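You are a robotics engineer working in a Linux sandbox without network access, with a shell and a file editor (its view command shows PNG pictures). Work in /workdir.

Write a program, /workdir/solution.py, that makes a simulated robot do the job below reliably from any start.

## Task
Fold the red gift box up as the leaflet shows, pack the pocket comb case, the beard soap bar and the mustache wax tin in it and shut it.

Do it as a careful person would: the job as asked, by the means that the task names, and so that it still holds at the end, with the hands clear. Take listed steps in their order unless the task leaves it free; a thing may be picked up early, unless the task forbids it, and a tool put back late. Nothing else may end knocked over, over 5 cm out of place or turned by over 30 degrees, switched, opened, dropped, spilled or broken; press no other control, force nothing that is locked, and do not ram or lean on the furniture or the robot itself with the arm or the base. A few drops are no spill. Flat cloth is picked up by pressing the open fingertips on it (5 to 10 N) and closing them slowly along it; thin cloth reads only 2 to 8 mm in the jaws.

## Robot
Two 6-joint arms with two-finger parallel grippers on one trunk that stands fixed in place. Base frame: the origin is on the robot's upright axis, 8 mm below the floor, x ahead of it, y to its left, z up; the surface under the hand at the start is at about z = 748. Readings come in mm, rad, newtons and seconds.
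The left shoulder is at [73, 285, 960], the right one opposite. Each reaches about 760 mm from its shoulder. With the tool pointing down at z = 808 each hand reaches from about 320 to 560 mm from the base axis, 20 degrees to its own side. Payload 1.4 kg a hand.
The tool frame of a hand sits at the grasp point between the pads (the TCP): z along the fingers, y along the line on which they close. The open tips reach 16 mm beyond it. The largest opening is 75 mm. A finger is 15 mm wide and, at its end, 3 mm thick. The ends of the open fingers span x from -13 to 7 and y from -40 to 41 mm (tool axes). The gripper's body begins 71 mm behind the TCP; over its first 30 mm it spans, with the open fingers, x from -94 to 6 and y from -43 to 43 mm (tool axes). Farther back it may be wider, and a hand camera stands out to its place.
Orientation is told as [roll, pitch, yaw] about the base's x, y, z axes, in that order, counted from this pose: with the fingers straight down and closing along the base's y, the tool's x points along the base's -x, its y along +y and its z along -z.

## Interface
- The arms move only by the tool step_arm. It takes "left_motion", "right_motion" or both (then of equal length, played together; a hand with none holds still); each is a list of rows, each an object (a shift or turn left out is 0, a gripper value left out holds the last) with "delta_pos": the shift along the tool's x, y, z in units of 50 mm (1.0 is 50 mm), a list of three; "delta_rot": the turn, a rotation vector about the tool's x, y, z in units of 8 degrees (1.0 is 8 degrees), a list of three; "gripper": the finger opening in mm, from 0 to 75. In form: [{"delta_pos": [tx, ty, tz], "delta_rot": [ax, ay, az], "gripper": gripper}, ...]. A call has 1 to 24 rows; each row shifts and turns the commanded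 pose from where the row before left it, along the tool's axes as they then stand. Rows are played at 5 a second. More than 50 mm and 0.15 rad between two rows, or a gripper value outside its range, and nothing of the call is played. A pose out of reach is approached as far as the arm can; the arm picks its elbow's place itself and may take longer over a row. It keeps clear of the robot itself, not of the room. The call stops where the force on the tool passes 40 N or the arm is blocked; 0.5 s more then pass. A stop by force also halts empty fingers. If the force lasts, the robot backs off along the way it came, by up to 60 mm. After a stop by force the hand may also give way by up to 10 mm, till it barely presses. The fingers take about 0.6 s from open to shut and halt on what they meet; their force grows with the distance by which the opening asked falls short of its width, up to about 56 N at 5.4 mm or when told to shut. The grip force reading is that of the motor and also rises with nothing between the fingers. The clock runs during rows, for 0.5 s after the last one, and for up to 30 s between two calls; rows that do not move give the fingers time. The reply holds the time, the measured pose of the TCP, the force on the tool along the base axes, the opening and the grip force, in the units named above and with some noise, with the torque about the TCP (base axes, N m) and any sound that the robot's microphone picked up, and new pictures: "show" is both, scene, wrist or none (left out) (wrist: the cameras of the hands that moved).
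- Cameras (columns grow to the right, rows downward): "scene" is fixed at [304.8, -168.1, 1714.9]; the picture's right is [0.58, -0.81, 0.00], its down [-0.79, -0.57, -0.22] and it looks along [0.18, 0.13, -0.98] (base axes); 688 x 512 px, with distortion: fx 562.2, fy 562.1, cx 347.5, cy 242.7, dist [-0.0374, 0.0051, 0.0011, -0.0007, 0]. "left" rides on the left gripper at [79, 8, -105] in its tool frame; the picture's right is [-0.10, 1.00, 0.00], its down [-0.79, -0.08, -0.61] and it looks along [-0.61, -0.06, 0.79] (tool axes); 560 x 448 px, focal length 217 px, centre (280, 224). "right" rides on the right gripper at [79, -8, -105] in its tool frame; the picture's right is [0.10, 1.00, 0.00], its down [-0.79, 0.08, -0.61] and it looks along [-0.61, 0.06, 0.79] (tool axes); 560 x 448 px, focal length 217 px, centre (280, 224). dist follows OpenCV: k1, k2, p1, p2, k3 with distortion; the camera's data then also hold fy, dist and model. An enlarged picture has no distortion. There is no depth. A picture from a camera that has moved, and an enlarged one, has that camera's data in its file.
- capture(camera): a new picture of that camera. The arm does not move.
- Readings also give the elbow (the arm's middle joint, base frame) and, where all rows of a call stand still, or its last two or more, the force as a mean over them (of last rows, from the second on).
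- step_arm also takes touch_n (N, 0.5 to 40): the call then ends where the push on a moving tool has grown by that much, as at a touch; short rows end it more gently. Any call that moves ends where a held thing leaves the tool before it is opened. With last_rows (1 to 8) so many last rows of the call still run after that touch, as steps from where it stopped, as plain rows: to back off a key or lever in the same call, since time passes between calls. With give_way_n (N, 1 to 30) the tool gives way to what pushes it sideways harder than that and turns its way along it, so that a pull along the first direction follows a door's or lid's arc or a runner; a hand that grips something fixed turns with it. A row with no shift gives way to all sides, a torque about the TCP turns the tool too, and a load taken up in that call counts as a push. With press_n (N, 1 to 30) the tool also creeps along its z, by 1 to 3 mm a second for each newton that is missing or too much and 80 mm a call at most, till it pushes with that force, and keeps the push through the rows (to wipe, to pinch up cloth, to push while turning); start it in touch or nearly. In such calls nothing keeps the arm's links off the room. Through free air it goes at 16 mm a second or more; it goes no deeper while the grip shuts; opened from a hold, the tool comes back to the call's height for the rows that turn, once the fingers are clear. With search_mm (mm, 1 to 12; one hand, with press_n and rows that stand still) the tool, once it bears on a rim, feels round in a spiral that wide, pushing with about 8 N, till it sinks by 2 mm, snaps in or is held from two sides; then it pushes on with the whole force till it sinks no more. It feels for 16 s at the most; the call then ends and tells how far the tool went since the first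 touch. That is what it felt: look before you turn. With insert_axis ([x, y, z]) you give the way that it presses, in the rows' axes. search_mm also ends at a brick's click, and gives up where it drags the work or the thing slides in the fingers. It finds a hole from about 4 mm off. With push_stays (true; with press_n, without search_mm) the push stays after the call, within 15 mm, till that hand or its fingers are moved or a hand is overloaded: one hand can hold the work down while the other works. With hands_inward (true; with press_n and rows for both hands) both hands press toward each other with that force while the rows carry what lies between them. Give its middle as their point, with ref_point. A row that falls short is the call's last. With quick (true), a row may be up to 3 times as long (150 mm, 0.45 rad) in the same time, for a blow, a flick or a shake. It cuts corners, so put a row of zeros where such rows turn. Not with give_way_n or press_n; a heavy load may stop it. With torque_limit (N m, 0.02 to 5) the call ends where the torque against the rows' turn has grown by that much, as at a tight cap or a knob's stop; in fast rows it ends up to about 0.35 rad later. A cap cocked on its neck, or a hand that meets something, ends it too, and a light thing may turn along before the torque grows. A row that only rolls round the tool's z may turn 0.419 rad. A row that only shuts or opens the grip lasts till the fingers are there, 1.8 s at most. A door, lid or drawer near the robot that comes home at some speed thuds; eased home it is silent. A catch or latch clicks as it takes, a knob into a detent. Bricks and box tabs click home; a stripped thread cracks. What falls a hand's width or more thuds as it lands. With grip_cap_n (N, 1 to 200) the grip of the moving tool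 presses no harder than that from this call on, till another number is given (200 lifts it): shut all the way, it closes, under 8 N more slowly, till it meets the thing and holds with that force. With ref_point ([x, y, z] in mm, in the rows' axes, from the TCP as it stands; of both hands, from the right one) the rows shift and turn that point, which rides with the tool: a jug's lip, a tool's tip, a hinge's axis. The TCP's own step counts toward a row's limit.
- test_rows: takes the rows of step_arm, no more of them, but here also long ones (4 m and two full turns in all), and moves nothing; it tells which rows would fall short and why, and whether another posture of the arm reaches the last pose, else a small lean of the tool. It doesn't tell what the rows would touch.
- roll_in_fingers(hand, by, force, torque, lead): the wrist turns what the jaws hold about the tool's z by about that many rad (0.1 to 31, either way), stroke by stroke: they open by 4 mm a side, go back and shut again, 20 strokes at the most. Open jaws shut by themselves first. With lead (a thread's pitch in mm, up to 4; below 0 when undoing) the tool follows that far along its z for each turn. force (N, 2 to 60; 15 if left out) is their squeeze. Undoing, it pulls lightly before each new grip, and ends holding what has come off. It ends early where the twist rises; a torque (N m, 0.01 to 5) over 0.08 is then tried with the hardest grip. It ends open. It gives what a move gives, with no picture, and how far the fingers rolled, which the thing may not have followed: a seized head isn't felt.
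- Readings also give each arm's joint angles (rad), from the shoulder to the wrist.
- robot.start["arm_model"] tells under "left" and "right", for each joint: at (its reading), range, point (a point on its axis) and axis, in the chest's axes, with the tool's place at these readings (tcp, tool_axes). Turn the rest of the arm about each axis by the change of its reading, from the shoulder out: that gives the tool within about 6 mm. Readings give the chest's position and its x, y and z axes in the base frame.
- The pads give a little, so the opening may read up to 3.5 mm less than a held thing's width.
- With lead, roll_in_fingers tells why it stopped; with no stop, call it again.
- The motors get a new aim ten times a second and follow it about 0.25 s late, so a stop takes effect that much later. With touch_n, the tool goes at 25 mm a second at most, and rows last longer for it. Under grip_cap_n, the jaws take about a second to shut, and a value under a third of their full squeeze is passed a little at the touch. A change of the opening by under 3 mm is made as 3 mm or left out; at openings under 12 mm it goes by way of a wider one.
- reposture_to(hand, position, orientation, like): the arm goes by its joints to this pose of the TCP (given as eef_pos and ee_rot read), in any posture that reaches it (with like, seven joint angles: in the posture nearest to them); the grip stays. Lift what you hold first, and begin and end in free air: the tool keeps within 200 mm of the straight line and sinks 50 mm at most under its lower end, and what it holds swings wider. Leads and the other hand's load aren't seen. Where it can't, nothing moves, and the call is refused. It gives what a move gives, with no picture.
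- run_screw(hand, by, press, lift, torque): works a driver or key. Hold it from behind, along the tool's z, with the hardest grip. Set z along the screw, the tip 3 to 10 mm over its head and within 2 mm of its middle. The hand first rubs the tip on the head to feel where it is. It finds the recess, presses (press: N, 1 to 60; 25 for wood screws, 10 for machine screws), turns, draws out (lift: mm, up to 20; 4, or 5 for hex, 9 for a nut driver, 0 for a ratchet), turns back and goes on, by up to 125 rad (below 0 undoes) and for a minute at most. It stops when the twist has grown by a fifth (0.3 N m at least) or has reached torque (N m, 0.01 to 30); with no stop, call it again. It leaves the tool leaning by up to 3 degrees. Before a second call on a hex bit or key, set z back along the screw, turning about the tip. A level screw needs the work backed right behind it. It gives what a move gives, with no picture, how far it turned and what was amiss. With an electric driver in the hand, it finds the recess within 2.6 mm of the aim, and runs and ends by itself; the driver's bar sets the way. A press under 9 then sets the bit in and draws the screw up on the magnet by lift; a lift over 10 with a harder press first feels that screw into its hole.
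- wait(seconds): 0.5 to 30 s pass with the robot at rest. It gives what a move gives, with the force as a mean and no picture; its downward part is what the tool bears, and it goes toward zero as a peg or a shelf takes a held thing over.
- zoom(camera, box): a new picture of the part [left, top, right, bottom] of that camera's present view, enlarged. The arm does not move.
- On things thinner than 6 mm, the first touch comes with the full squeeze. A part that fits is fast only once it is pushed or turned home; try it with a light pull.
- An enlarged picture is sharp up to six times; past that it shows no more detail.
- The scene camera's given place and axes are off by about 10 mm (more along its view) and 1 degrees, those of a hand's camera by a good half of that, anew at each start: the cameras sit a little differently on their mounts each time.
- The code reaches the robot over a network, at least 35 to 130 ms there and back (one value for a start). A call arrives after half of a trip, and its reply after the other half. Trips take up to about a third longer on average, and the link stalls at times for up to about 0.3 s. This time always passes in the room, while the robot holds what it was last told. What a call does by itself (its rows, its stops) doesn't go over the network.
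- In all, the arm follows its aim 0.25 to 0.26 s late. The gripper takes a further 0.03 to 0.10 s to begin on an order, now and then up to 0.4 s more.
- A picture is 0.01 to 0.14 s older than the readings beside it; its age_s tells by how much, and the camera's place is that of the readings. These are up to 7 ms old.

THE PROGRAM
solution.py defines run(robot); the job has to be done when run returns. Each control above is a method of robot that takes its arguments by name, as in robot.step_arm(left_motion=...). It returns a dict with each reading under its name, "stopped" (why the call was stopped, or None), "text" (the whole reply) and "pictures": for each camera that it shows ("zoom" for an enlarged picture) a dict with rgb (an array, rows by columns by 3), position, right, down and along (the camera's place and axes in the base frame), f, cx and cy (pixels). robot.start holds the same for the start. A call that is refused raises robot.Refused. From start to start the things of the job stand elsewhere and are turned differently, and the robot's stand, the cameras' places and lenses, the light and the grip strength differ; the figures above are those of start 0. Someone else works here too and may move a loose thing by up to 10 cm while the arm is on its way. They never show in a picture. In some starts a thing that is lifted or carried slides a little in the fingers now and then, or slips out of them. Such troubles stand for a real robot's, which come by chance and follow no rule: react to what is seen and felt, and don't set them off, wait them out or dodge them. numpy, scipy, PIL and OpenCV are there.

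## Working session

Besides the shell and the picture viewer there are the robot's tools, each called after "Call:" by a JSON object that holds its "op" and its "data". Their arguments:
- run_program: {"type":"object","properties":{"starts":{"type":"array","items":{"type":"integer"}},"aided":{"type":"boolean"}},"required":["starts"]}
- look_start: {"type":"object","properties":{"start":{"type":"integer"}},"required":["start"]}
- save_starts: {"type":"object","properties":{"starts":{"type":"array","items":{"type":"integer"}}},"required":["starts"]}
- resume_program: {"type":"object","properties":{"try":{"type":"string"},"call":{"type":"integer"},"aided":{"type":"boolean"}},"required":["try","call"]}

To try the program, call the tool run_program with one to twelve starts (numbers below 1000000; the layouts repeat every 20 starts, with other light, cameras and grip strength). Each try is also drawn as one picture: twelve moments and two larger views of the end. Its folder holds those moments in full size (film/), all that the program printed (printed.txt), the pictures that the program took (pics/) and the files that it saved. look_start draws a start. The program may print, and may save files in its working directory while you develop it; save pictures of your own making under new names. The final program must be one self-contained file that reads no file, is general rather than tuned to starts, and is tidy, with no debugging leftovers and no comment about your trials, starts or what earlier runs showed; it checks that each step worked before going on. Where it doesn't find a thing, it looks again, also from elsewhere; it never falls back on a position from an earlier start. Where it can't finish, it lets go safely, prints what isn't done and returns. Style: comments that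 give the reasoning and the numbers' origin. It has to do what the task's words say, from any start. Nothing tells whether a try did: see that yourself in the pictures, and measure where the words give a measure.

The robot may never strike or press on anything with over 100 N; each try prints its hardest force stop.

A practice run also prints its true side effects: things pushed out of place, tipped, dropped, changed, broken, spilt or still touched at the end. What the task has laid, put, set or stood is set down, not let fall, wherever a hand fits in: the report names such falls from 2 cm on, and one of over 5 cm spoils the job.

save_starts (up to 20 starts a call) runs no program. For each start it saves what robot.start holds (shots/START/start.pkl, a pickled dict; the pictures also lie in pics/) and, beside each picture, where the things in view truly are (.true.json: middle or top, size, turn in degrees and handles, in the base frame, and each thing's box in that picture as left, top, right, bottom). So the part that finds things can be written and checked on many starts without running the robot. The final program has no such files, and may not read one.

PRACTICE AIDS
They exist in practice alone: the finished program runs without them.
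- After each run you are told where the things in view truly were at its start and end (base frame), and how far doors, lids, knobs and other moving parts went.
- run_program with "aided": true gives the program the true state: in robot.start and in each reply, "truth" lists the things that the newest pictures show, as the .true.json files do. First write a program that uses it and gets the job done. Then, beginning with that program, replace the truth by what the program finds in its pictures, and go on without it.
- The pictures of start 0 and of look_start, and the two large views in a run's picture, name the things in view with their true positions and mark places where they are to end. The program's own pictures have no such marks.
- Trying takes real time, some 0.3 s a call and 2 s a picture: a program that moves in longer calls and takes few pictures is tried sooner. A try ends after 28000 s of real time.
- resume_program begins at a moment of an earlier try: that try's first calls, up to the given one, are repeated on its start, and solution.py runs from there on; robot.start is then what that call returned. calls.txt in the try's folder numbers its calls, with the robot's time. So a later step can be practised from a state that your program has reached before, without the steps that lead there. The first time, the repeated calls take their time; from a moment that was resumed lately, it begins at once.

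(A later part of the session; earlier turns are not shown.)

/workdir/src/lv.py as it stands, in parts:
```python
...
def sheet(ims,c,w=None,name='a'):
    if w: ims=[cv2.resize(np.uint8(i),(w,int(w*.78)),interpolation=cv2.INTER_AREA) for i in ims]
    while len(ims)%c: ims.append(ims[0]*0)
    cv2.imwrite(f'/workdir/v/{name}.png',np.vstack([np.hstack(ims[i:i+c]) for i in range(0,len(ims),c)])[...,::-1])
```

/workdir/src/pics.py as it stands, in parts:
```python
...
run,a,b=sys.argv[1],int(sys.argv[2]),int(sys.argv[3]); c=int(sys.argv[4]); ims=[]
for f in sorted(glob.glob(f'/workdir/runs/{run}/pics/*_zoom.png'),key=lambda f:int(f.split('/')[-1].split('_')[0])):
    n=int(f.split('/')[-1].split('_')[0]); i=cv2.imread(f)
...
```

View /workdir/v/a.png

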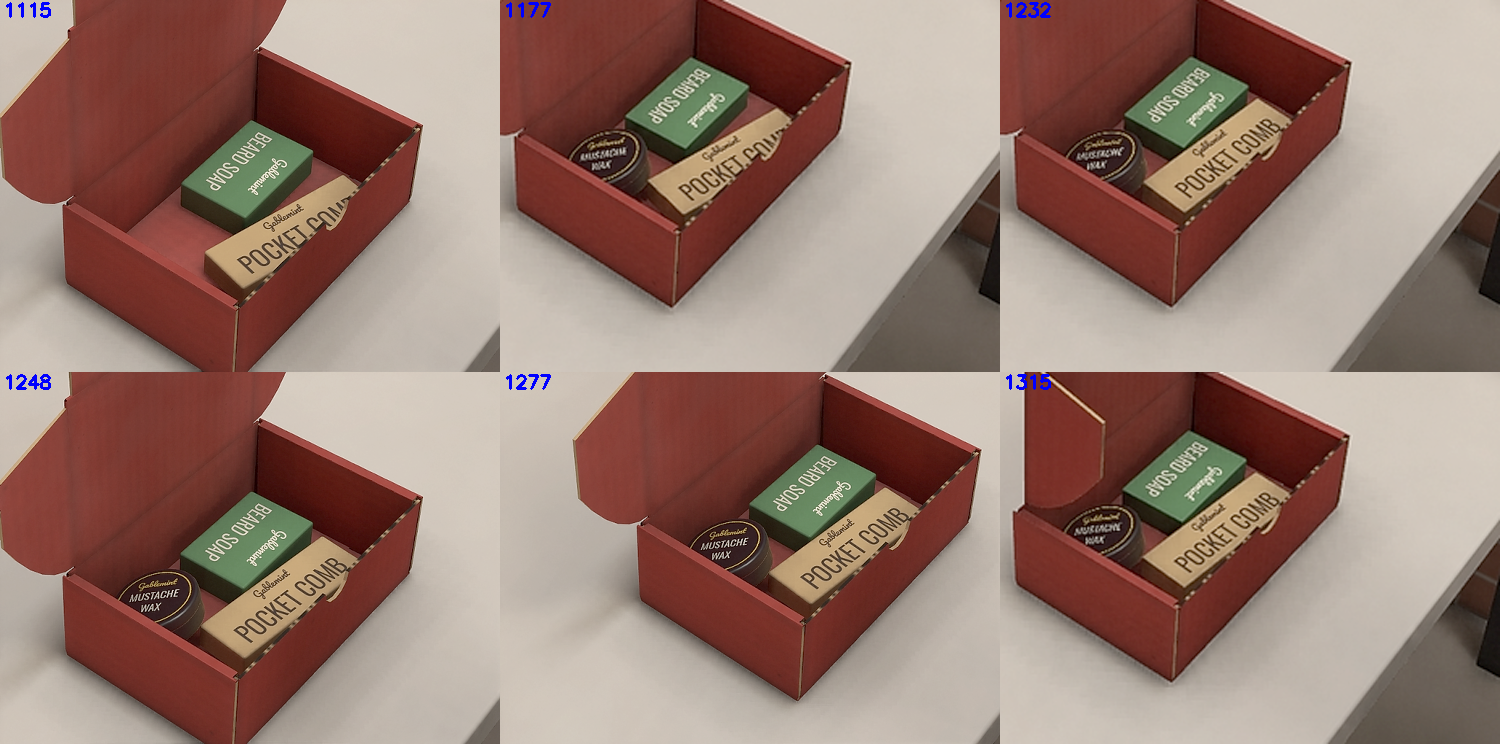

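View /workdir/v/b.png

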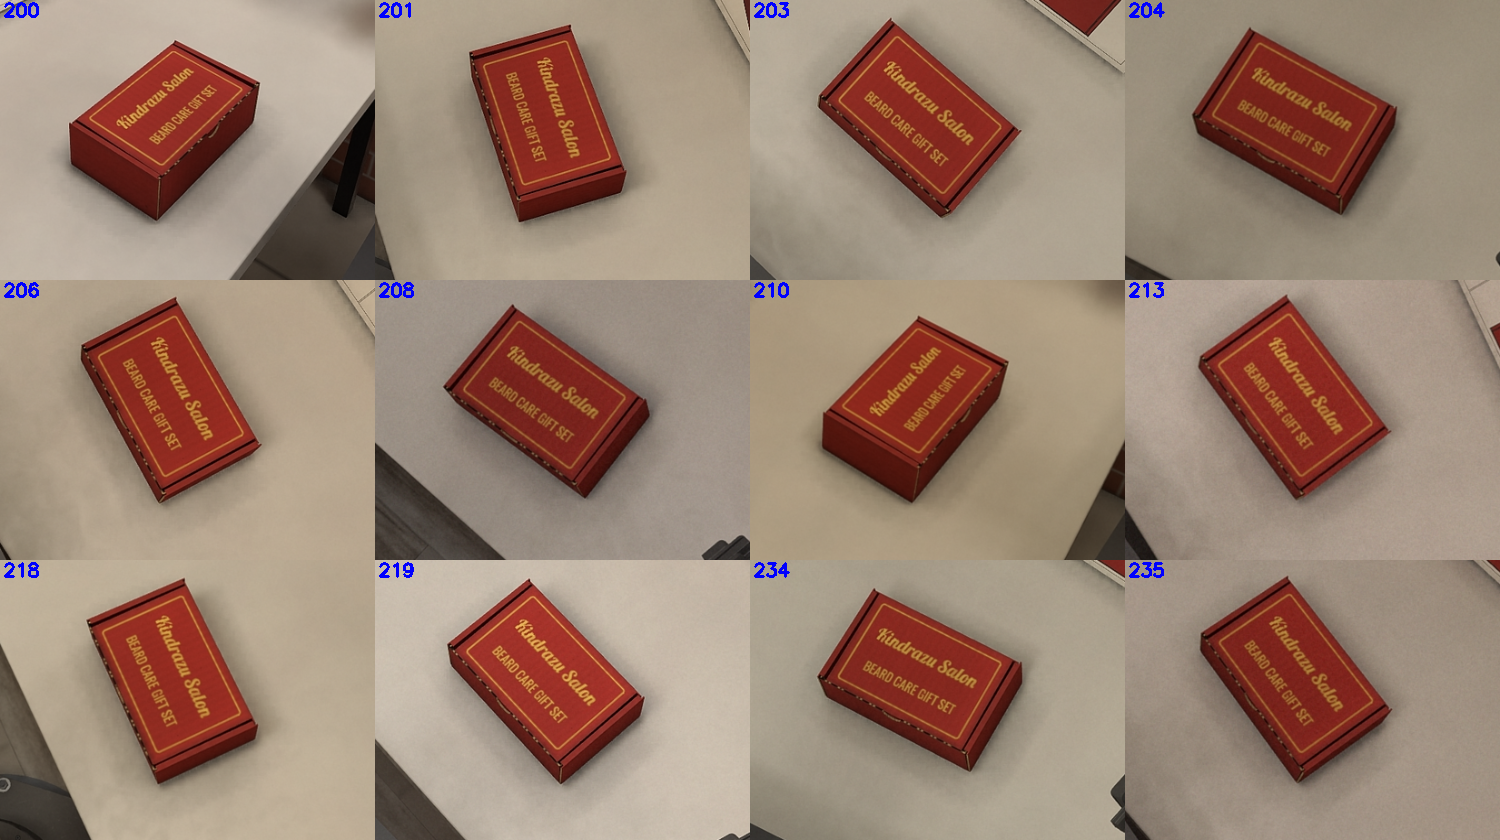

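Call:
{"op": "run_program", "data": {"starts": [202,205,207,209,211,212,216,217]}}

```text
start 202: the program ran to its end; ended at 1853 s after 1116 calls; force stops 0; side effects: none; picture: runs/162_start202/film.png
truly, at the start (base frame, mm): red gift box middle [294.0, -11.0, 751.0], turned -96.0 degrees; pocket comb case middle [451.0, -274.0, 758.0], turned 103.0 degrees; red gift box inside top [298.0, -12.0, 752.0], turned -96.0 degrees; beard soap bar middle [376.0, -442.0, 759.0], turned -41.0 degrees; mustache wax tin middle [416.0, 338.0, 759.0], turned 178.0 degrees; red gift box left outer wall middle [306.0, 106.0, 751.0], turned to -0.0 degrees (shut 90.0, open 0.0); red gift box left wall top middle [310.0, 137.0, 751.0], turned to 0.0 degrees (shut 90.0, open 0.0); red gift box left inner wall middle [313.0, 167.0, 751.0], turned to 0.0 degrees (shut 90.0, open 0.0); red gift box left back ear middle [389.0, 90.0, 751.0], turned to 0.0 degrees (shut 90.0, open 0.0); red gift box left front ear middle [223.0, 107.0, 751.0], turned to -0.0 degrees (shut 90.0, open 0.0); red gift box back wall middle [379.0, -20.0, 751.0], turned to -0.0 degrees (shut 90.0, open 0.0); red gift box front wall middle [210.0, -2.0, 751.0], turned to 0.0 degrees (shut 90.0, open 0.0); red gift box left lid wing middle [474.0, 72.0, 751.0], turned to 0.0 degrees (shut 90.0, open 0.0); red gift box lid middle [462.0, -29.0, 751.0], turned to -0.0 degrees (shut 90.0, open 0.0); red gift box right outer wall middle [282.0, -128.0, 751.0], turned to -0.0 degrees (shut 90.0, open 0.0); red gift box right back ear middle [366.0, -130.0, 751.0], turned to 0.0 degrees (shut 90.0, open 0.0)
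truly, at the end (base frame, mm): red gift box middle [396.0, 4.0, 751.0], turned -92.0 degrees; red gift box inside top [400.0, 4.0, 752.0], turned -92.0 degrees; mustache wax tin middle [417.0, 48.0, 761.0], turned -123.0 degrees; red gift box left wall top middle [400.0, 90.0, 809.0], turned to 96.6 degrees (shut 90.0, open 0.0); red gift box right wall top middle [393.0, -82.0, 809.0], turned to 94.3 degrees (shut 90.0, open 0.0); red gift box left outer wall middle [400.0, 92.0, 780.0], turned to 89.6 degrees (shut 90.0, open 0.0); red gift box left inner wall middle [399.0, 88.0, 780.0], turned to 83.6 degrees (shut 90.0, open 0.0); red gift box left lid wing middle [398.0, 83.0, 785.0], turned to 93.3 degrees (shut 90.0, open 0.0); red gift box right outer wall middle [393.0, -85.0, 780.0], turned to 89.6 degrees (shut 90.0, open 0.0); red gift box right lid wing middle [392.0, -75.0, 785.0], turned to 93.4 degrees (shut 90.0, open 0.0); red gift box left back ear middle [430.0, 89.0, 778.0], turned to 89.5 degrees (shut 90.0, open 0.0); red gift box right back ear middle [424.0, -83.0, 778.0], turned to 89.5 degrees (shut 90.0, open 0.0); red gift box lid middle [396.0, 4.0, 807.0], turned to 91.0 degrees (shut 90.0, open 0.0); red gift box front wall middle [340.0, 6.0, 779.0], turned to 89.3 degrees (shut 90.0, open 0.0); red gift box tuck flap middle [342.0, 6.0, 779.0], turned to 88.6 degrees (shut 90.0, open 0.0); red gift box back wall middle [452.0, 2.0, 780.0], turned to 91.1 degrees (shut 90.0, open 0.0)
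truly, parts that move: red gift box left outer wall turns from 90 (shut) to 0 (open) degrees: -0 at the start, -0.2 to 90.5 on the way, 89.6 at the end; red gift box left wall top turns from 90 (shut) to 0 (open) degrees: 0 at the start, -0.8 to 103.2 on the way, 96.6 at the end; red gift box left inner wall turns from 90 (shut) to 0 (open) degrees: 0 at the start, 0 to 105.3 on the way, 83.6 at the end; red gift box left back ear turns from 90 (shut) to 0 (open) degrees: 0 at the start, -27.6 to 157.9 on the way, 89.5 at the end; red gift box left front ear turns from 90 (shut) to 0 (open) degrees: -0 at the start, -32.2 to 157 on the way, 89.5 at the end; red gift box back wall turns from 90 (shut) to 0 (open) degrees: -0 at the start, -0 to 152.4 on the way, 91.1 at the end; red gift box front wall turns from 90 (shut) to 0 (open) degrees: 0 at the start, 0 to 154 on the way, 89.3 at the end; red gift box left lid wing turns from 90 (shut) to 0 (open) degrees: 0 at the start, -0.2 to 157.8 on the way, 93.3 at the end
The box is folded, packed and shut.

start 205: the program ran to its end; ended at 2043 s after 1196 calls; force stops 0; side effects: none; picture: runs/162_start205/film.png
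truly, at the start (base frame, mm): red gift box middle [305.0, -30.0, 741.0], turned -110.0 degrees; pocket comb case middle [344.0, -309.0, 748.0], turned -39.0 degrees; red gift box inside top [309.0, -31.0, 742.0], turned -110.0 degrees; beard soap bar middle [491.0, -230.0, 749.0], turned -38.0 degrees; mustache wax tin middle [349.0, 317.0, 749.0], turned 9.0 degrees; red gift box left outer wall middle [345.0, 81.0, 741.0], turned to -0.0 degrees (shut 90.0, open 0.0); red gift box left wall top middle [355.0, 110.0, 741.0], turned to 0.0 degrees (shut 90.0, open 0.0); red gift box right back ear middle [347.0, -162.0, 741.0], turned to 0.0 degrees (shut 90.0, open 0.0); red gift box left front ear middle [264.0, 102.0, 741.0], turned to -0.0 degrees (shut 90.0, open 0.0); red gift box left inner wall middle [366.0, 139.0, 741.0], turned to 0.0 degrees (shut 90.0, open 0.0); red gift box right wall top middle [255.0, -170.0, 741.0], turned to 0.0 degrees (shut 90.0, open 0.0); red gift box right inner wall middle [245.0, -199.0, 741.0], turned to 0.0 degrees (shut 90.0, open 0.0); red gift box right outer wall middle [266.0, -141.0, 741.0], turned to -0.0 degrees (shut 90.0, open 0.0); red gift box right lid wing middle [432.0, -183.0, 741.0], turned to 0.0 degrees (shut 90.0, open 0.0); red gift box left back ear middle [421.0, 46.0, 741.0], turned to 0.0 degrees (shut 90.0, open 0.0); red gift box front wall middle [226.0, -2.0, 741.0], turned to 0.0 degrees (shut 90.0, open 0.0)
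truly, at the end (base frame, mm): red gift box middle [391.0, -5.0, 741.0], turned -91.0 degrees; red gift box inside top [395.0, -5.0, 742.0], turned -91.0 degrees; beard soap bar middle [415.0, -40.0, 751.0], turned 91.0 degrees; mustache wax tin middle [416.0, 39.0, 751.0], turned 69.0 degrees; red gift box left wall top middle [393.0, 81.0, 798.0], turned to 96.3 degrees (shut 90.0, open 0.0); red gift box right wall top middle [389.0, -91.0, 798.0], turned to 96.0 degrees (shut 90.0, open 0.0); red gift box left front ear middle [361.0, 82.0, 768.0], turned to 89.5 degrees (shut 90.0, open 0.0); red gift box left outer wall middle [393.0, 84.0, 770.0], turned to 89.6 degrees (shut 90.0, open 0.0); red gift box right outer wall middle [389.0, -93.0, 770.0], turned to 89.6 degrees (shut 90.0, open 0.0); red gift box left inner wall middle [393.0, 79.0, 770.0], turned to 83.8 degrees (shut 90.0, open 0.0); red gift box left lid wing middle [392.0, 74.0, 775.0], turned to 94.4 degrees (shut 90.0, open 0.0); red gift box right lid wing middle [388.0, -83.0, 775.0], turned to 95.2 degrees (shut 90.0, open 0.0); red gift box left back ear middle [424.0, 81.0, 768.0], turned to 89.5 degrees (shut 90.0, open 0.0); red gift box right back ear middle [420.0, -92.0, 768.0], turned to 89.5 degrees (shut 90.0, open 0.0); red gift box lid middle [391.0, -5.0, 797.0], turned to 91.1 degrees (shut 90.0, open 0.0); red gift box front wall middle [335.0, -4.0, 769.0], turned to 89.3 degrees (shut 90.0, open 0.0)
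truly, parts that move: red gift box left outer wall turns from 90 (shut) to 0 (open) degrees: -0 at the start, -0 to 90.5 on the way, 89.6 at the end; red gift box left wall top turns from 90 (shut) to 0 (open) degrees: 0 at the start, -0.8 to 103.3 on the way, 96.3 at the end; red gift box right back ear turns from 90 (shut) to 0 (open) degrees: 0 at the start, -32.5 to 159.6 on the way, 89.5 at the end; red gift box left front ear turns from 90 (shut) to 0 (open) degrees: -0 at the start, -27.5 to 155.1 on the way, 89.5 at the end; red gift box left inner wall turns from 90 (shut) to 0 (open) degrees: 0 at the start, 0 to 94.6 on the way, 83.8 at the end; red gift box right wall top turns from 90 (shut) to 0 (open) degrees: 0 at the start, -0.6 to 103.1 on the way, 96 at the end; red gift box right inner wall turns from 90 (shut) to 0 (open) degrees: 0 at the start, 0 to 106.5 on the way, 84.2 at the end; red gift box right outer wall turns from 90 (shut) to 0 (open) degrees: -0 at the start, -1.2 to 90.5 on the way, 89.6 at the end
The box is folded, packed and shut.

start 207: the program ran to its end; ended at 2015 s after 1205 calls; force stops 0; side effects: none; picture: runs/162_start207/film.png
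truly, at the start (base frame, mm): red gift box middle [339.0, 69.0, 735.0], turned -112.0 degrees; pocket comb case middle [513.0, -251.0, 741.0], turned -8.0 degrees; red gift box inside top [342.0, 67.0, 736.0], turned -112.0 degrees; beard soap bar middle [342.0, -277.0, 743.0], turned -62.0 degrees; mustache wax tin middle [469.0, 218.0, 744.0], turned -138.0 degrees; red gift box left outer wall middle [383.0, 177.0, 734.0], turned to -0.0 degrees (shut 90.0, open 0.0); red gift box left wall top middle [395.0, 206.0, 734.0], turned to 0.0 degrees (shut 90.0, open 0.0); red gift box left front ear middle [304.0, 203.0, 735.0], turned to -0.0 degrees (shut 90.0, open 0.0); red gift box left inner wall middle [407.0, 235.0, 734.0], turned to 0.0 degrees (shut 90.0, open 0.0); red gift box left back ear middle [458.0, 139.0, 734.0], turned to 0.0 degrees (shut 90.0, open 0.0); red gift box front wall middle [260.0, 101.0, 735.0], turned to -0.0 degrees (shut 90.0, open 0.0); red gift box back wall middle [417.0, 36.0, 734.0], turned to 0.0 degrees (shut 90.0, open 0.0); red gift box left lid wing middle [535.0, 98.0, 734.0], turned to 0.0 degrees (shut 90.0, open 0.0); red gift box lid middle [495.0, 4.0, 734.0], turned to -0.0 degrees (shut 90.0, open 0.0); red gift box right outer wall middle [294.0, -40.0, 735.0], turned to -0.0 degrees (shut 90.0, open 0.0); red gift box right front ear middle [219.0, -2.0, 735.0], turned to -0.0 degrees (shut 90.0, open 0.0)
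truly, at the end (base frame, mm): red gift box middle [392.0, 0.0, 734.0], turned -92.0 degrees; pocket comb case middle [376.0, -15.0, 743.0], turned 91.0 degrees; red gift box inside top [396.0, 0.0, 735.0], turned -92.0 degrees; mustache wax tin middle [417.0, 44.0, 744.0], turned -49.0 degrees; red gift box left wall top middle [395.0, 86.0, 792.0], turned to 96.5 degrees (shut 90.0, open 0.0); red gift box left front ear middle [364.0, 87.0, 762.0], turned to 89.5 degrees (shut 90.0, open 0.0); red gift box right wall top middle [389.0, -86.0, 792.0], turned to 95.5 degrees (shut 90.0, open 0.0); red gift box left outer wall middle [395.0, 88.0, 764.0], turned to 89.6 degrees (shut 90.0, open 0.0); red gift box left inner wall middle [395.0, 84.0, 763.0], turned to 83.7 degrees (shut 90.0, open 0.0); red gift box left lid wing middle [394.0, 79.0, 769.0], turned to 93.1 degrees (shut 90.0, open 0.0); red gift box right outer wall middle [389.0, -89.0, 764.0], turned to 89.6 degrees (shut 90.0, open 0.0); red gift box left back ear middle [426.0, 85.0, 761.0], turned to 89.5 degrees (shut 90.0, open 0.0); red gift box right lid wing middle [388.0, -78.0, 769.0], turned to 95.7 degrees (shut 90.0, open 0.0); red gift box right back ear middle [420.0, -87.0, 761.0], turned to 89.5 degrees (shut 90.0, open 0.0); red gift box lid middle [392.0, 0.0, 790.0], turned to 91.1 degrees (shut 90.0, open 0.0); red gift box front wall middle [336.0, 2.0, 763.0], turned to 89.3 degrees (shut 90.0, open 0.0)
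truly, parts that move: red gift box left outer wall turns from 90 (shut) to 0 (open) degrees: -0 at the start, -0 to 90.5 on the way, 89.6 at the end; red gift box left wall top turns from 90 (shut) to 0 (open) degrees: 0 at the start, -0.6 to 103.2 on the way, 96.5 at the end; red gift box left front ear turns from 90 (shut) to 0 (open) degrees: -0 at the start, -28.7 to 156.9 on the way, 89.5 at the end; red gift box left inner wall turns from 90 (shut) to 0 (open) degrees: 0 at the start, -0.4 to 104 on the way, 83.7 at the end; red gift box left back ear turns from 90 (shut) to 0 (open) degrees: 0 at the start, -29.4 to 157.8 on the way, 89.5 at the end; red gift box front wall turns from 90 (shut) to 0 (open) degrees: -0 at the start, -0 to 153.3 on the way, 89.3 at the end; red gift box back wall turns from 90 (shut) to 0 (open) degrees: 0 at the start, 0 to 153.2 on the way, 91 at the end; red gift box left lid wing turns from 90 (shut) to 0 (open) degrees: 0 at the start, -0.2 to 157.5 on the way, 93.1 at the end
The box is folded, packed and shut.

start 209: the program ran to its end; ended at 1886 s after 1162 calls; force stops 0; side effects: none; picture: runs/162_start209/film.png
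truly, at the start (base frame, mm): red gift box middle [417.0, 44.0, 744.0], turned -138.0 degrees; pocket comb case middle [534.0, -263.0, 751.0], turned 2.0 degrees; red gift box inside top [420.0, 41.0, 745.0], turned -138.0 degrees; beard soap bar middle [413.0, -228.0, 752.0], turned 131.0 degrees; mustache wax tin middle [418.0, 331.0, 752.0], turned 18.0 degrees; red gift box front wall middle [361.0, 107.0, 744.0], turned to 0.0 degrees (shut 90.0, open 0.0); red gift box right front ear middle [279.0, 33.0, 744.0], turned to -0.0 degrees (shut 90.0, open 0.0); red gift box right outer wall middle [330.0, -34.0, 744.0], turned to -0.0 degrees (shut 90.0, open 0.0); red gift box right wall top middle [306.0, -55.0, 744.0], turned to 0.0 degrees (shut 90.0, open 0.0); red gift box right inner wall middle [283.0, -76.0, 744.0], turned to 0.0 degrees (shut 90.0, open 0.0); red gift box left front ear middle [444.0, 180.0, 744.0], turned to -0.0 degrees (shut 90.0, open 0.0); red gift box right back ear middle [391.0, -92.0, 744.0], turned to 0.0 degrees (shut 90.0, open 0.0); red gift box left outer wall middle [505.0, 122.0, 744.0], turned to -0.0 degrees (shut 90.0, open 0.0); red gift box back wall middle [474.0, -20.0, 744.0], turned to -0.0 degrees (shut 90.0, open 0.0); red gift box right lid wing middle [455.0, -151.0, 744.0], turned to 0.0 degrees (shut 90.0, open 0.0); red gift box left wall top middle [528.0, 143.0, 744.0], turned to 0.0 degrees (shut 90.0, open 0.0)
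truly, at the end (base frame, mm): red gift box middle [385.0, 4.0, 744.0], turned -94.0 degrees; pocket comb case middle [368.0, -5.0, 753.0], turned 81.0 degrees; red gift box inside top [389.0, 4.0, 745.0], turned -94.0 degrees; mustache wax tin middle [418.0, 48.0, 754.0], turned 77.0 degrees; red gift box right wall top middle [379.0, -82.0, 802.0], turned to 95.6 degrees (shut 90.0, open 0.0); red gift box left wall top middle [392.0, 90.0, 802.0], turned to 96.2 degrees (shut 90.0, open 0.0); red gift box left front ear middle [360.0, 93.0, 771.0], turned to 89.5 degrees (shut 90.0, open 0.0); red gift box right front ear middle [347.0, -79.0, 771.0], turned to 89.5 degrees (shut 90.0, open 0.0); red gift box right outer wall middle [378.0, -84.0, 773.0], turned to 89.6 degrees (shut 90.0, open 0.0); red gift box left outer wall middle [392.0, 93.0, 773.0], turned to 89.6 degrees (shut 90.0, open 0.0); red gift box right inner wall middle [379.0, -79.0, 773.0], turned to 84.2 degrees (shut 90.0, open 0.0); red gift box right lid wing middle [379.0, -74.0, 778.0], turned to 93.5 degrees (shut 90.0, open 0.0); red gift box left inner wall middle [392.0, 88.0, 773.0], turned to 83.9 degrees (shut 90.0, open 0.0); red gift box right back ear middle [409.0, -84.0, 771.0], turned to 89.5 degrees (shut 90.0, open 0.0); red gift box front wall middle [329.0, 9.0, 772.0], turned to 89.4 degrees (shut 90.0, open 0.0); red gift box tuck flap middle [331.0, 9.0, 772.0], turned to 88.4 degrees (shut 90.0, open 0.0)
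truly, parts that move: red gift box front wall turns from 90 (shut) to 0 (open) degrees: 0 at the start, 0 to 156 on the way, 89.4 at the end; red gift box right front ear turns from 90 (shut) to 0 (open) degrees: -0 at the start, -42 to 156.6 on the way, 89.5 at the end; red gift box right outer wall turns from 90 (shut) to 0 (open) degrees: -0 at the start, -0.2 to 90.5 on the way, 89.6 at the end; red gift box right wall top turns from 90 (shut) to 0 (open) degrees: 0 at the start, -0.6 to 103.3 on the way, 95.6 at the end; red gift box right inner wall turns from 90 (shut) to 0 (open) degrees: 0 at the start, -0.3 to 109 on the way, 84.2 at the end; red gift box left front ear turns from 90 (shut) to 0 (open) degrees: -0 at the start, -40.7 to 157.5 on the way, 89.5 at the end; red gift box right back ear turns from 90 (shut) to 0 (open) degrees: 0 at the start, -27.3 to 159.7 on the way, 89.5 at the end; red gift box left outer wall turns from 90 (shut) to 0 (open) degrees: -0 at the start, -0.4 to 90.5 on the way, 89.6 at the end
The box is folded, packed and shut.

start 211: the program ran to its end; ended at 1941 s after 1185 calls; force stops 0; side effects: none; picture: runs/162_start211/film.png
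truly, at the start (base frame, mm): red gift box middle [309.0, -145.0, 733.0], turned -131.0 degrees; pocket comb case middle [465.0, -308.0, 742.0], turned -64.0 degrees; red gift box inside top [312.0, -147.0, 734.0], turned -131.0 degrees; beard soap bar middle [317.0, -315.0, 743.0], turned 86.0 degrees; mustache wax tin middle [392.0, 194.0, 741.0], turned 111.0 degrees; red gift box left front ear middle [319.0, -7.0, 733.0], turned to -0.0 degrees (shut 90.0, open 0.0); red gift box front wall middle [245.0, -89.0, 733.0], turned to 0.0 degrees (shut 90.0, open 0.0); red gift box left outer wall middle [386.0, -56.0, 733.0], turned to -0.0 degrees (shut 90.0, open 0.0); red gift box left wall top middle [407.0, -32.0, 733.0], turned to -0.0 degrees (shut 90.0, open 0.0); red gift box left inner wall middle [427.0, -9.0, 733.0], turned to -0.0 degrees (shut 90.0, open 0.0); red gift box right back ear middle [299.0, -283.0, 733.0], turned to -0.0 degrees (shut 90.0, open 0.0); red gift box left back ear middle [444.0, -116.0, 733.0], turned to 0.0 degrees (shut 90.0, open 0.0); red gift box right front ear middle [173.0, -173.0, 733.0], turned to 0.0 degrees (shut 90.0, open 0.0); red gift box right lid wing middle [371.0, -333.0, 733.0], turned to -0.0 degrees (shut 90.0, open 0.0); red gift box right wall top middle [211.0, -257.0, 733.0], turned to 0.0 degrees (shut 90.0, open 0.0); red gift box right inner wall middle [191.0, -280.0, 733.0], turned to 0.0 degrees (shut 90.0, open 0.0)
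truly, at the end (base frame, mm): red gift box middle [394.0, 1.0, 733.0], turned -89.0 degrees; pocket comb case middle [376.0, -16.0, 742.0], turned 96.0 degrees; red gift box inside top [398.0, 2.0, 734.0], turned -89.0 degrees; mustache wax tin middle [412.0, 43.0, 743.0], turned -156.0 degrees; red gift box left wall top middle [392.0, 88.0, 791.0], turned to 95.9 degrees (shut 90.0, open 0.0); red gift box left front ear middle [361.0, 87.0, 761.0], turned to 89.6 degrees (shut 90.0, open 0.0); red gift box right wall top middle [395.0, -85.0, 791.0], turned to 95.6 degrees (shut 90.0, open 0.0); red gift box left outer wall middle [392.0, 90.0, 762.0], turned to 89.6 degrees (shut 90.0, open 0.0); red gift box left inner wall middle [392.0, 85.0, 762.0], turned to 83.4 degrees (shut 90.0, open 0.0); red gift box left lid wing middle [392.0, 80.0, 767.0], turned to 93.4 degrees (shut 90.0, open 0.0); red gift box right outer wall middle [395.0, -87.0, 762.0], turned to 89.6 degrees (shut 90.0, open 0.0); red gift box right lid wing middle [394.0, -77.0, 767.0], turned to 92.9 degrees (shut 90.0, open 0.0); red gift box left back ear middle [423.0, 88.0, 760.0], turned to 89.5 degrees (shut 90.0, open 0.0); red gift box lid middle [394.0, 1.0, 789.0], turned to 91.1 degrees (shut 90.0, open 0.0); red gift box front wall middle [337.0, 1.0, 762.0], turned to 89.3 degrees (shut 90.0, open 0.0); red gift box tuck flap middle [339.0, 1.0, 761.0], turned to 88.5 degrees (shut 90.0, open 0.0)
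truly, parts that move: red gift box left front ear turns from 90 (shut) to 0 (open) degrees: -0 at the start, -34.2 to 156.1 on the way, 89.6 at the end; red gift box front wall turns from 90 (shut) to 0 (open) degrees: 0 at the start, 0 to 154.1 on the way, 89.3 at the end; red gift box left outer wall turns from 90 (shut) to 0 (open) degrees: -0 at the start, -0.4 to 90.5 on the way, 89.6 at the end; red gift box left wall top turns from 90 (shut) to 0 (open) degrees: -0 at the start, -1.1 to 96.8 on the way, 95.9 at the end; red gift box left inner wall turns from 90 (shut) to 0 (open) degrees: -0 at the start, -0 to 110.4 on the way, 83.4 at the end; red gift box right back ear turns from 90 (shut) to 0 (open) degrees: -0 at the start, -27.7 to 157.7 on the way, 89.5 at the end; red gift box left back ear turns from 90 (shut) to 0 (open) degrees: 0 at the start, -30.4 to 158.6 on the way, 89.5 at the end; red gift box right front ear turns from 90 (shut) to 0 (open) degrees: 0 at the start, -32.1 to 157.8 on the way, 89.5 at the end
The box is folded, packed and shut.

start 212: the program ran to its end; ended at 854 s after 505 calls; force stops 0; side effects: none; picture: runs/162_start212/film.png
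truly, at the start (base frame, mm): red gift box middle [315.0, -67.0, 743.0], turned -98.0 degrees; pocket comb case middle [261.0, -258.0, 752.0], turned -108.0 degrees; red gift box inside top [319.0, -68.0, 744.0], turned -98.0 degrees; beard soap bar middle [401.0, -245.0, 751.0], turned 18.0 degrees; mustache wax tin middle [325.0, 319.0, 751.0], turned -61.0 degrees; red gift box left wall top middle [335.0, 80.0, 743.0], turned to 0.0 degrees (shut 90.0, open 0.0); red gift box right inner wall middle [290.0, -245.0, 743.0], turned to -0.0 degrees (shut 90.0, open 0.0); red gift box left outer wall middle [331.0, 49.0, 743.0], turned to -0.0 degrees (shut 90.0, open 0.0); red gift box right wall top middle [294.0, -214.0, 743.0], turned to -0.0 degrees (shut 90.0, open 0.0); red gift box left inner wall middle [340.0, 111.0, 743.0], turned to 0.0 degrees (shut 90.0, open 0.0); red gift box right outer wall middle [299.0, -183.0, 743.0], turned to -0.0 degrees (shut 90.0, open 0.0); red gift box left front ear middle [247.0, 54.0, 743.0], turned to -0.0 degrees (shut 90.0, open 0.0); red gift box left back ear middle [413.0, 31.0, 743.0], turned to 0.0 degrees (shut 90.0, open 0.0); red gift box right back ear middle [382.0, -188.0, 743.0], turned to 0.0 degrees (shut 90.0, open 0.0); red gift box right front ear middle [217.0, -165.0, 743.0], turned to -0.0 degrees (shut 90.0, open 0.0); red gift box front wall middle [231.0, -55.0, 743.0], turned to 0.0 degrees (shut 90.0, open 0.0)
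truly, at the end (base frame, mm): red gift box middle [339.0, 12.0, 743.0], turned -102.0 degrees; pocket comb case middle [413.0, -357.0, 750.0], turned -168.0 degrees; red gift box inside top [343.0, 12.0, 744.0], turned -102.0 degrees; beard soap bar middle [436.0, -434.0, 751.0], turned 19.0 degrees; mustache wax tin middle [264.0, 351.0, 751.0], turned -60.0 degrees; red gift box right inner wall middle [302.0, -163.0, 744.0], turned to 1.1 degrees (shut 90.0, open 0.0); red gift box left inner wall middle [376.0, 188.0, 743.0], turned to 0.4 degrees (shut 90.0, open 0.0); red gift box left front ear middle [285.0, 137.0, 758.0], turned to 0.5 degrees (shut 90.0, open 0.0); red gift box left wall top middle [369.0, 158.0, 743.0], turned to -0.4 degrees (shut 90.0, open 0.0); red gift box right wall top middle [309.0, -133.0, 743.0], turned to 1.0 degrees (shut 90.0, open 0.0); red gift box right lid wing middle [445.0, -111.0, 832.0], turned to 29.1 degrees (shut 90.0, open 0.0); red gift box right back ear middle [382.0, -105.0, 772.0], turned to 32.6 degrees (shut 90.0, open 0.0); red gift box left outer wall middle [363.0, 127.0, 743.0], turned to 0.0 degrees (shut 90.0, open 0.0); red gift box right outer wall middle [315.0, -103.0, 743.0], turned to 0.0 degrees (shut 90.0, open 0.0); red gift box right front ear middle [243.0, -80.0, 764.0], turned to 16.1 degrees (shut 90.0, open 0.0); red gift box left back ear middle [435.0, 105.0, 763.0], turned to 1.4 degrees (shut 90.0, open 0.0)
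truly, parts that move: red gift box left wall top turns from 90 (shut) to 0 (open) degrees: 0 at the start, -0.4 to 0.2 on the way, -0.4 at the end; red gift box right inner wall turns from 90 (shut) to 0 (open) degrees: -0 at the start, -0 to 1.3 on the way, 1.1 at the end; red gift box left outer wall turns from 90 (shut) to 0 (open) degrees: -0 at the start, -0 to 2.1 on the way, 0 at the end; red gift box right wall top turns from 90 (shut) to 0 (open) degrees: -0 at the start, -0.1 to 1.2 on the way, 1 at the end; red gift box left inner wall turns from 90 (shut) to 0 (open) degrees: 0 at the start, 0 to 0.5 on the way, 0.4 at the end; red gift box right outer wall turns from 90 (shut) to 0 (open) degrees: -0 at the start, -1.5 to 0.2 on the way, 0 at the end; red gift box left front ear turns from 90 (shut) to 0 (open) degrees: -0 at the start, -0 to 0.6 on the way, 0.5 at the end; red gift box left back ear turns from 90 (shut) to 0 (open) degrees: 0 at the start, 0 to 1.4 on the way, 1.4 at the end
move the wax tin aside: the wax tin is no longer where it was
Stopped: could not fold the back.  Not done: stand long walls, fold ears, fold left side, fold right side, pack things, make room for flaps, fold flaps, shut lid

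start 216: the program ran to its end; ended at 1965 s after 1182 calls; force stops 0; side effects: none; picture: runs/162_start216/film.png
truly, at the start (base frame, mm): red gift box middle [409.0, -161.0, 740.0], turned -93.0 degrees; pocket comb case middle [537.0, -378.0, 747.0], turned -38.0 degrees; red gift box inside top [413.0, -161.0, 741.0], turned -93.0 degrees; beard soap bar middle [374.0, -323.0, 751.0], turned -62.0 degrees; mustache wax tin middle [380.0, 244.0, 748.0], turned -89.0 degrees; red gift box right front ear middle [320.0, -266.0, 740.0], turned to -0.0 degrees (shut 90.0, open 0.0); red gift box right wall top middle [401.0, -309.0, 740.0], turned to 0.0 degrees (shut 90.0, open 0.0); red gift box right outer wall middle [403.0, -278.0, 740.0], turned to -0.0 degrees (shut 90.0, open 0.0); red gift box right inner wall middle [399.0, -340.0, 740.0], turned to 0.0 degrees (shut 90.0, open 0.0); red gift box left front ear middle [332.0, -46.0, 740.0], turned to -0.0 degrees (shut 90.0, open 0.0); red gift box left inner wall middle [419.0, 19.0, 740.0], turned to 0.0 degrees (shut 90.0, open 0.0); red gift box front wall middle [325.0, -156.0, 740.0], turned to 0.0 degrees (shut 90.0, open 0.0); red gift box left wall top middle [417.0, -12.0, 740.0], turned to 0.0 degrees (shut 90.0, open 0.0); red gift box right back ear middle [486.0, -275.0, 740.0], turned to -0.0 degrees (shut 90.0, open 0.0); red gift box left outer wall middle [416.0, -43.0, 740.0], turned to -0.0 degrees (shut 90.0, open 0.0); red gift box back wall middle [494.0, -165.0, 740.0], turned to -0.0 degrees (shut 90.0, open 0.0)
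truly, at the end (base frame, mm): red gift box middle [392.0, 4.0, 740.0], turned -92.0 degrees; pocket comb case middle [372.0, -9.0, 749.0], turned 76.0 degrees; red gift box inside top [396.0, 4.0, 741.0], turned -92.0 degrees; beard soap bar middle [416.0, -30.0, 751.0], turned 87.0 degrees; mustache wax tin middle [419.0, 57.0, 750.0], turned 9.0 degrees; red gift box right lid wing middle [447.0, -99.0, 855.0], turned to -0.3 degrees (shut 90.0, open 0.0); red gift box left lid wing middle [453.0, 104.0, 855.0], turned to -0.2 degrees (shut 90.0, open 0.0); red gift box left wall top middle [395.0, 90.0, 798.0], turned to 96.3 degrees (shut 90.0, open 0.0); red gift box right wall top middle [389.0, -82.0, 798.0], turned to 96.2 degrees (shut 90.0, open 0.0); red gift box left front ear middle [363.0, 91.0, 768.0], turned to 89.5 degrees (shut 90.0, open 0.0); red gift box left outer wall middle [395.0, 93.0, 769.0], turned to 89.6 degrees (shut 90.0, open 0.0); red gift box right outer wall middle [389.0, -84.0, 769.0], turned to 89.6 degrees (shut 90.0, open 0.0); red gift box left inner wall middle [394.0, 88.0, 769.0], turned to 83.5 degrees (shut 90.0, open 0.0); red gift box right inner wall middle [389.0, -80.0, 769.0], turned to 84.2 degrees (shut 90.0, open 0.0); red gift box right back ear middle [420.0, -83.0, 768.0], turned to 89.5 degrees (shut 90.0, open 0.0); red gift box left back ear middle [426.0, 89.0, 768.0], turned to 89.5 degrees (shut 90.0, open 0.0)
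truly, parts that move: red gift box right front ear turns from 90 (shut) to 0 (open) degrees: -0 at the start, -27.6 to 157.1 on the way, 89.5 at the end; red gift box right wall top turns from 90 (shut) to 0 (open) degrees: 0 at the start, -0.5 to 103.5 on the way, 96.2 at the end; red gift box right outer wall turns from 90 (shut) to 0 (open) degrees: -0 at the start, -1.8 to 90.5 on the way, 89.6 at the end; red gift box right inner wall turns from 90 (shut) to 0 (open) degrees: 0 at the start, -0.4 to 107 on the way, 84.2 at the end; red gift box left front ear turns from 90 (shut) to 0 (open) degrees: -0 at the start, -27.3 to 157.8 on the way, 89.5 at the end; red gift box left inner wall turns from 90 (shut) to 0 (open) degrees: 0 at the start, -0.5 to 105 on the way, 83.5 at the end; red gift box front wall turns from 90 (shut) to 0 (open) degrees: 0 at the start, 0 to 152 on the way, 89.6 at the end; red gift box left wall top turns from 90 (shut) to 0 (open) degrees: 0 at the start, -0.6 to 103.1 on the way, 96.3 at the end
Stopped: could not ease the wax tin inward.  Not done: make room for flaps, fold flaps, shut lid

start 217: the program ran to its end; ended at 1932 s after 1166 calls; force stops 0; side effects: none; picture: runs/162_start217/film.png
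truly, at the start (base frame, mm): red gift box middle [239.0, -64.0, 737.0], turned -112.0 degrees; pocket comb case middle [429.0, -319.0, 744.0], turned 118.0 degrees; red gift box inside top [243.0, -66.0, 738.0], turned -112.0 degrees; beard soap bar middle [323.0, -449.0, 746.0], turned 29.0 degrees; mustache wax tin middle [390.0, 240.0, 745.0], turned 87.0 degrees; red gift box left outer wall middle [284.0, 45.0, 737.0], turned to -0.0 degrees (shut 90.0, open 0.0); red gift box left wall top middle [295.0, 74.0, 737.0], turned to 0.0 degrees (shut 90.0, open 0.0); red gift box left back ear middle [358.0, 7.0, 737.0], turned to 0.0 degrees (shut 90.0, open 0.0); red gift box left front ear middle [204.0, 69.0, 737.0], turned to -0.0 degrees (shut 90.0, open 0.0); red gift box left inner wall middle [307.0, 102.0, 737.0], turned to 0.0 degrees (shut 90.0, open 0.0); red gift box right back ear middle [275.0, -198.0, 737.0], turned to 0.0 degrees (shut 90.0, open 0.0); red gift box back wall middle [318.0, -96.0, 737.0], turned to -0.0 degrees (shut 90.0, open 0.0); red gift box front wall middle [161.0, -32.0, 737.0], turned to 0.0 degrees (shut 90.0, open 0.0); red gift box right lid wing middle [359.0, -223.0, 737.0], turned to 0.0 degrees (shut 90.0, open 0.0); red gift box right inner wall middle [172.0, -231.0, 737.0], turned to 0.0 degrees (shut 90.0, open 0.0); red gift box right wall top middle [184.0, -202.0, 737.0], turned to 0.0 degrees (shut 90.0, open 0.0)
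truly, at the end (base frame, mm): red gift box middle [399.0, 3.0, 737.0], turned -92.0 degrees; red gift box inside top [403.0, 2.0, 738.0], turned -92.0 degrees; mustache wax tin middle [418.0, 50.0, 747.0], turned 171.0 degrees; red gift box left wall top middle [401.0, 89.0, 795.0], turned to 96.3 degrees (shut 90.0, open 0.0); red gift box right wall top middle [397.0, -84.0, 795.0], turned to 91.9 degrees (shut 90.0, open 0.0); red gift box left outer wall middle [401.0, 91.0, 766.0], turned to 89.6 degrees (shut 90.0, open 0.0); red gift box right outer wall middle [397.0, -86.0, 766.0], turned to 89.6 degrees (shut 90.0, open 0.0); red gift box left lid wing middle [400.0, 82.0, 771.0], turned to 91.2 degrees (shut 90.0, open 0.0); red gift box left inner wall middle [401.0, 86.0, 766.0], turned to 83.9 degrees (shut 90.0, open 0.0); red gift box right lid wing middle [396.0, -77.0, 771.0], turned to 91.2 degrees (shut 90.0, open 0.0); red gift box left back ear middle [432.0, 88.0, 764.0], turned to 89.5 degrees (shut 90.0, open 0.0); red gift box lid middle [399.0, 3.0, 793.0], turned to 90.9 degrees (shut 90.0, open 0.0); red gift box front wall middle [343.0, 4.0, 766.0], turned to 89.1 degrees (shut 90.0, open 0.0); red gift box tuck flap middle [345.0, 4.0, 765.0], turned to 88.7 degrees (shut 90.0, open 0.0); red gift box back wall middle [454.0, 1.0, 766.0], turned to 91.3 degrees (shut 90.0, open 0.0); gift box leaflet middle [685.0, -69.0, 869.0], turned -92.0 degrees
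truly, parts that move: red gift box left outer wall turns from 90 (shut) to 0 (open) degrees: -0 at the start, -0.3 to 90.5 on the way, 89.6 at the end; red gift box left wall top turns from 90 (shut) to 0 (open) degrees: 0 at the start, -0.2 to 103.3 on the way, 96.3 at the end; red gift box left back ear turns from 90 (shut) to 0 (open) degrees: 0 at the start, -32.5 to 160.9 on the way, 89.5 at the end; red gift box left front ear turns from 90 (shut) to 0 (open) degrees: -0 at the start, -36.5 to 156.5 on the way, 89.5 at the end; red gift box left inner wall turns from 90 (shut) to 0 (open) degrees: 0 at the start, 0 to 110.3 on the way, 83.9 at the end; red gift box right back ear turns from 90 (shut) to 0 (open) degrees: 0 at the start, -30.2 to 154.5 on the way, 89.5 at the end; red gift box back wall turns from 90 (shut) to 0 (open) degrees: -0 at the start, -0 to 153.3 on the way, 91.3 at the end; red gift box front wall turns from 90 (shut) to 0 (open) degrees: 0 at the start, 0 to 154.7 on the way, 89.1 at the end
pack the wax tin: stopped in row 4 (left hand): the held thing left the tool; the commanded pose is now the measured one
The box is folded, packed and shut.
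```

```bash
cd /workdir/src; cat > sheet.py <<'E'
# python3 sheet.py run first last cols out : one scene picture per look of a plain try
import glob,cv2,numpy as np,sys
run,a,b,c,out=sys.argv[1],int(sys.argv[2]),int(sys.argv[3]),int(sys.argv[4]),sys.argv[5]
ims=[];last=-99
for f in sorted(glob.glob(f'/workdir/runs/{run}/pics/*_zoom.png'),key=lambda f:int(f.split('/')[-1].split('_')[0])):
    n=int(f.split('/')[-1].split('_')[0]); i=cv2.imread(f)
    if a<=n<=b and i.shape[1]>600 and n-last>4:
        last=n; w=1500//c; i=cv2.resize(i,(w,int(w*.75)),interpolation=cv2.INTER_AREA); cv2.putText(i,str(n),(3,14),0,.5,(255,0,0),1); ims.append(i)
while len(ims)%c: ims.append(ims[0]*0)
cv2.imwrite(f'/workdir/v/{out}.png',np.vstack([np.hstack(ims[i:i+c]) for i in range(0,len(ims),c)]))
E
python3 sheet.py 162_start212 200 600 5 a; python3 sheet.py 162_start216 900 1400 8 b
```

```text
(no output)
```

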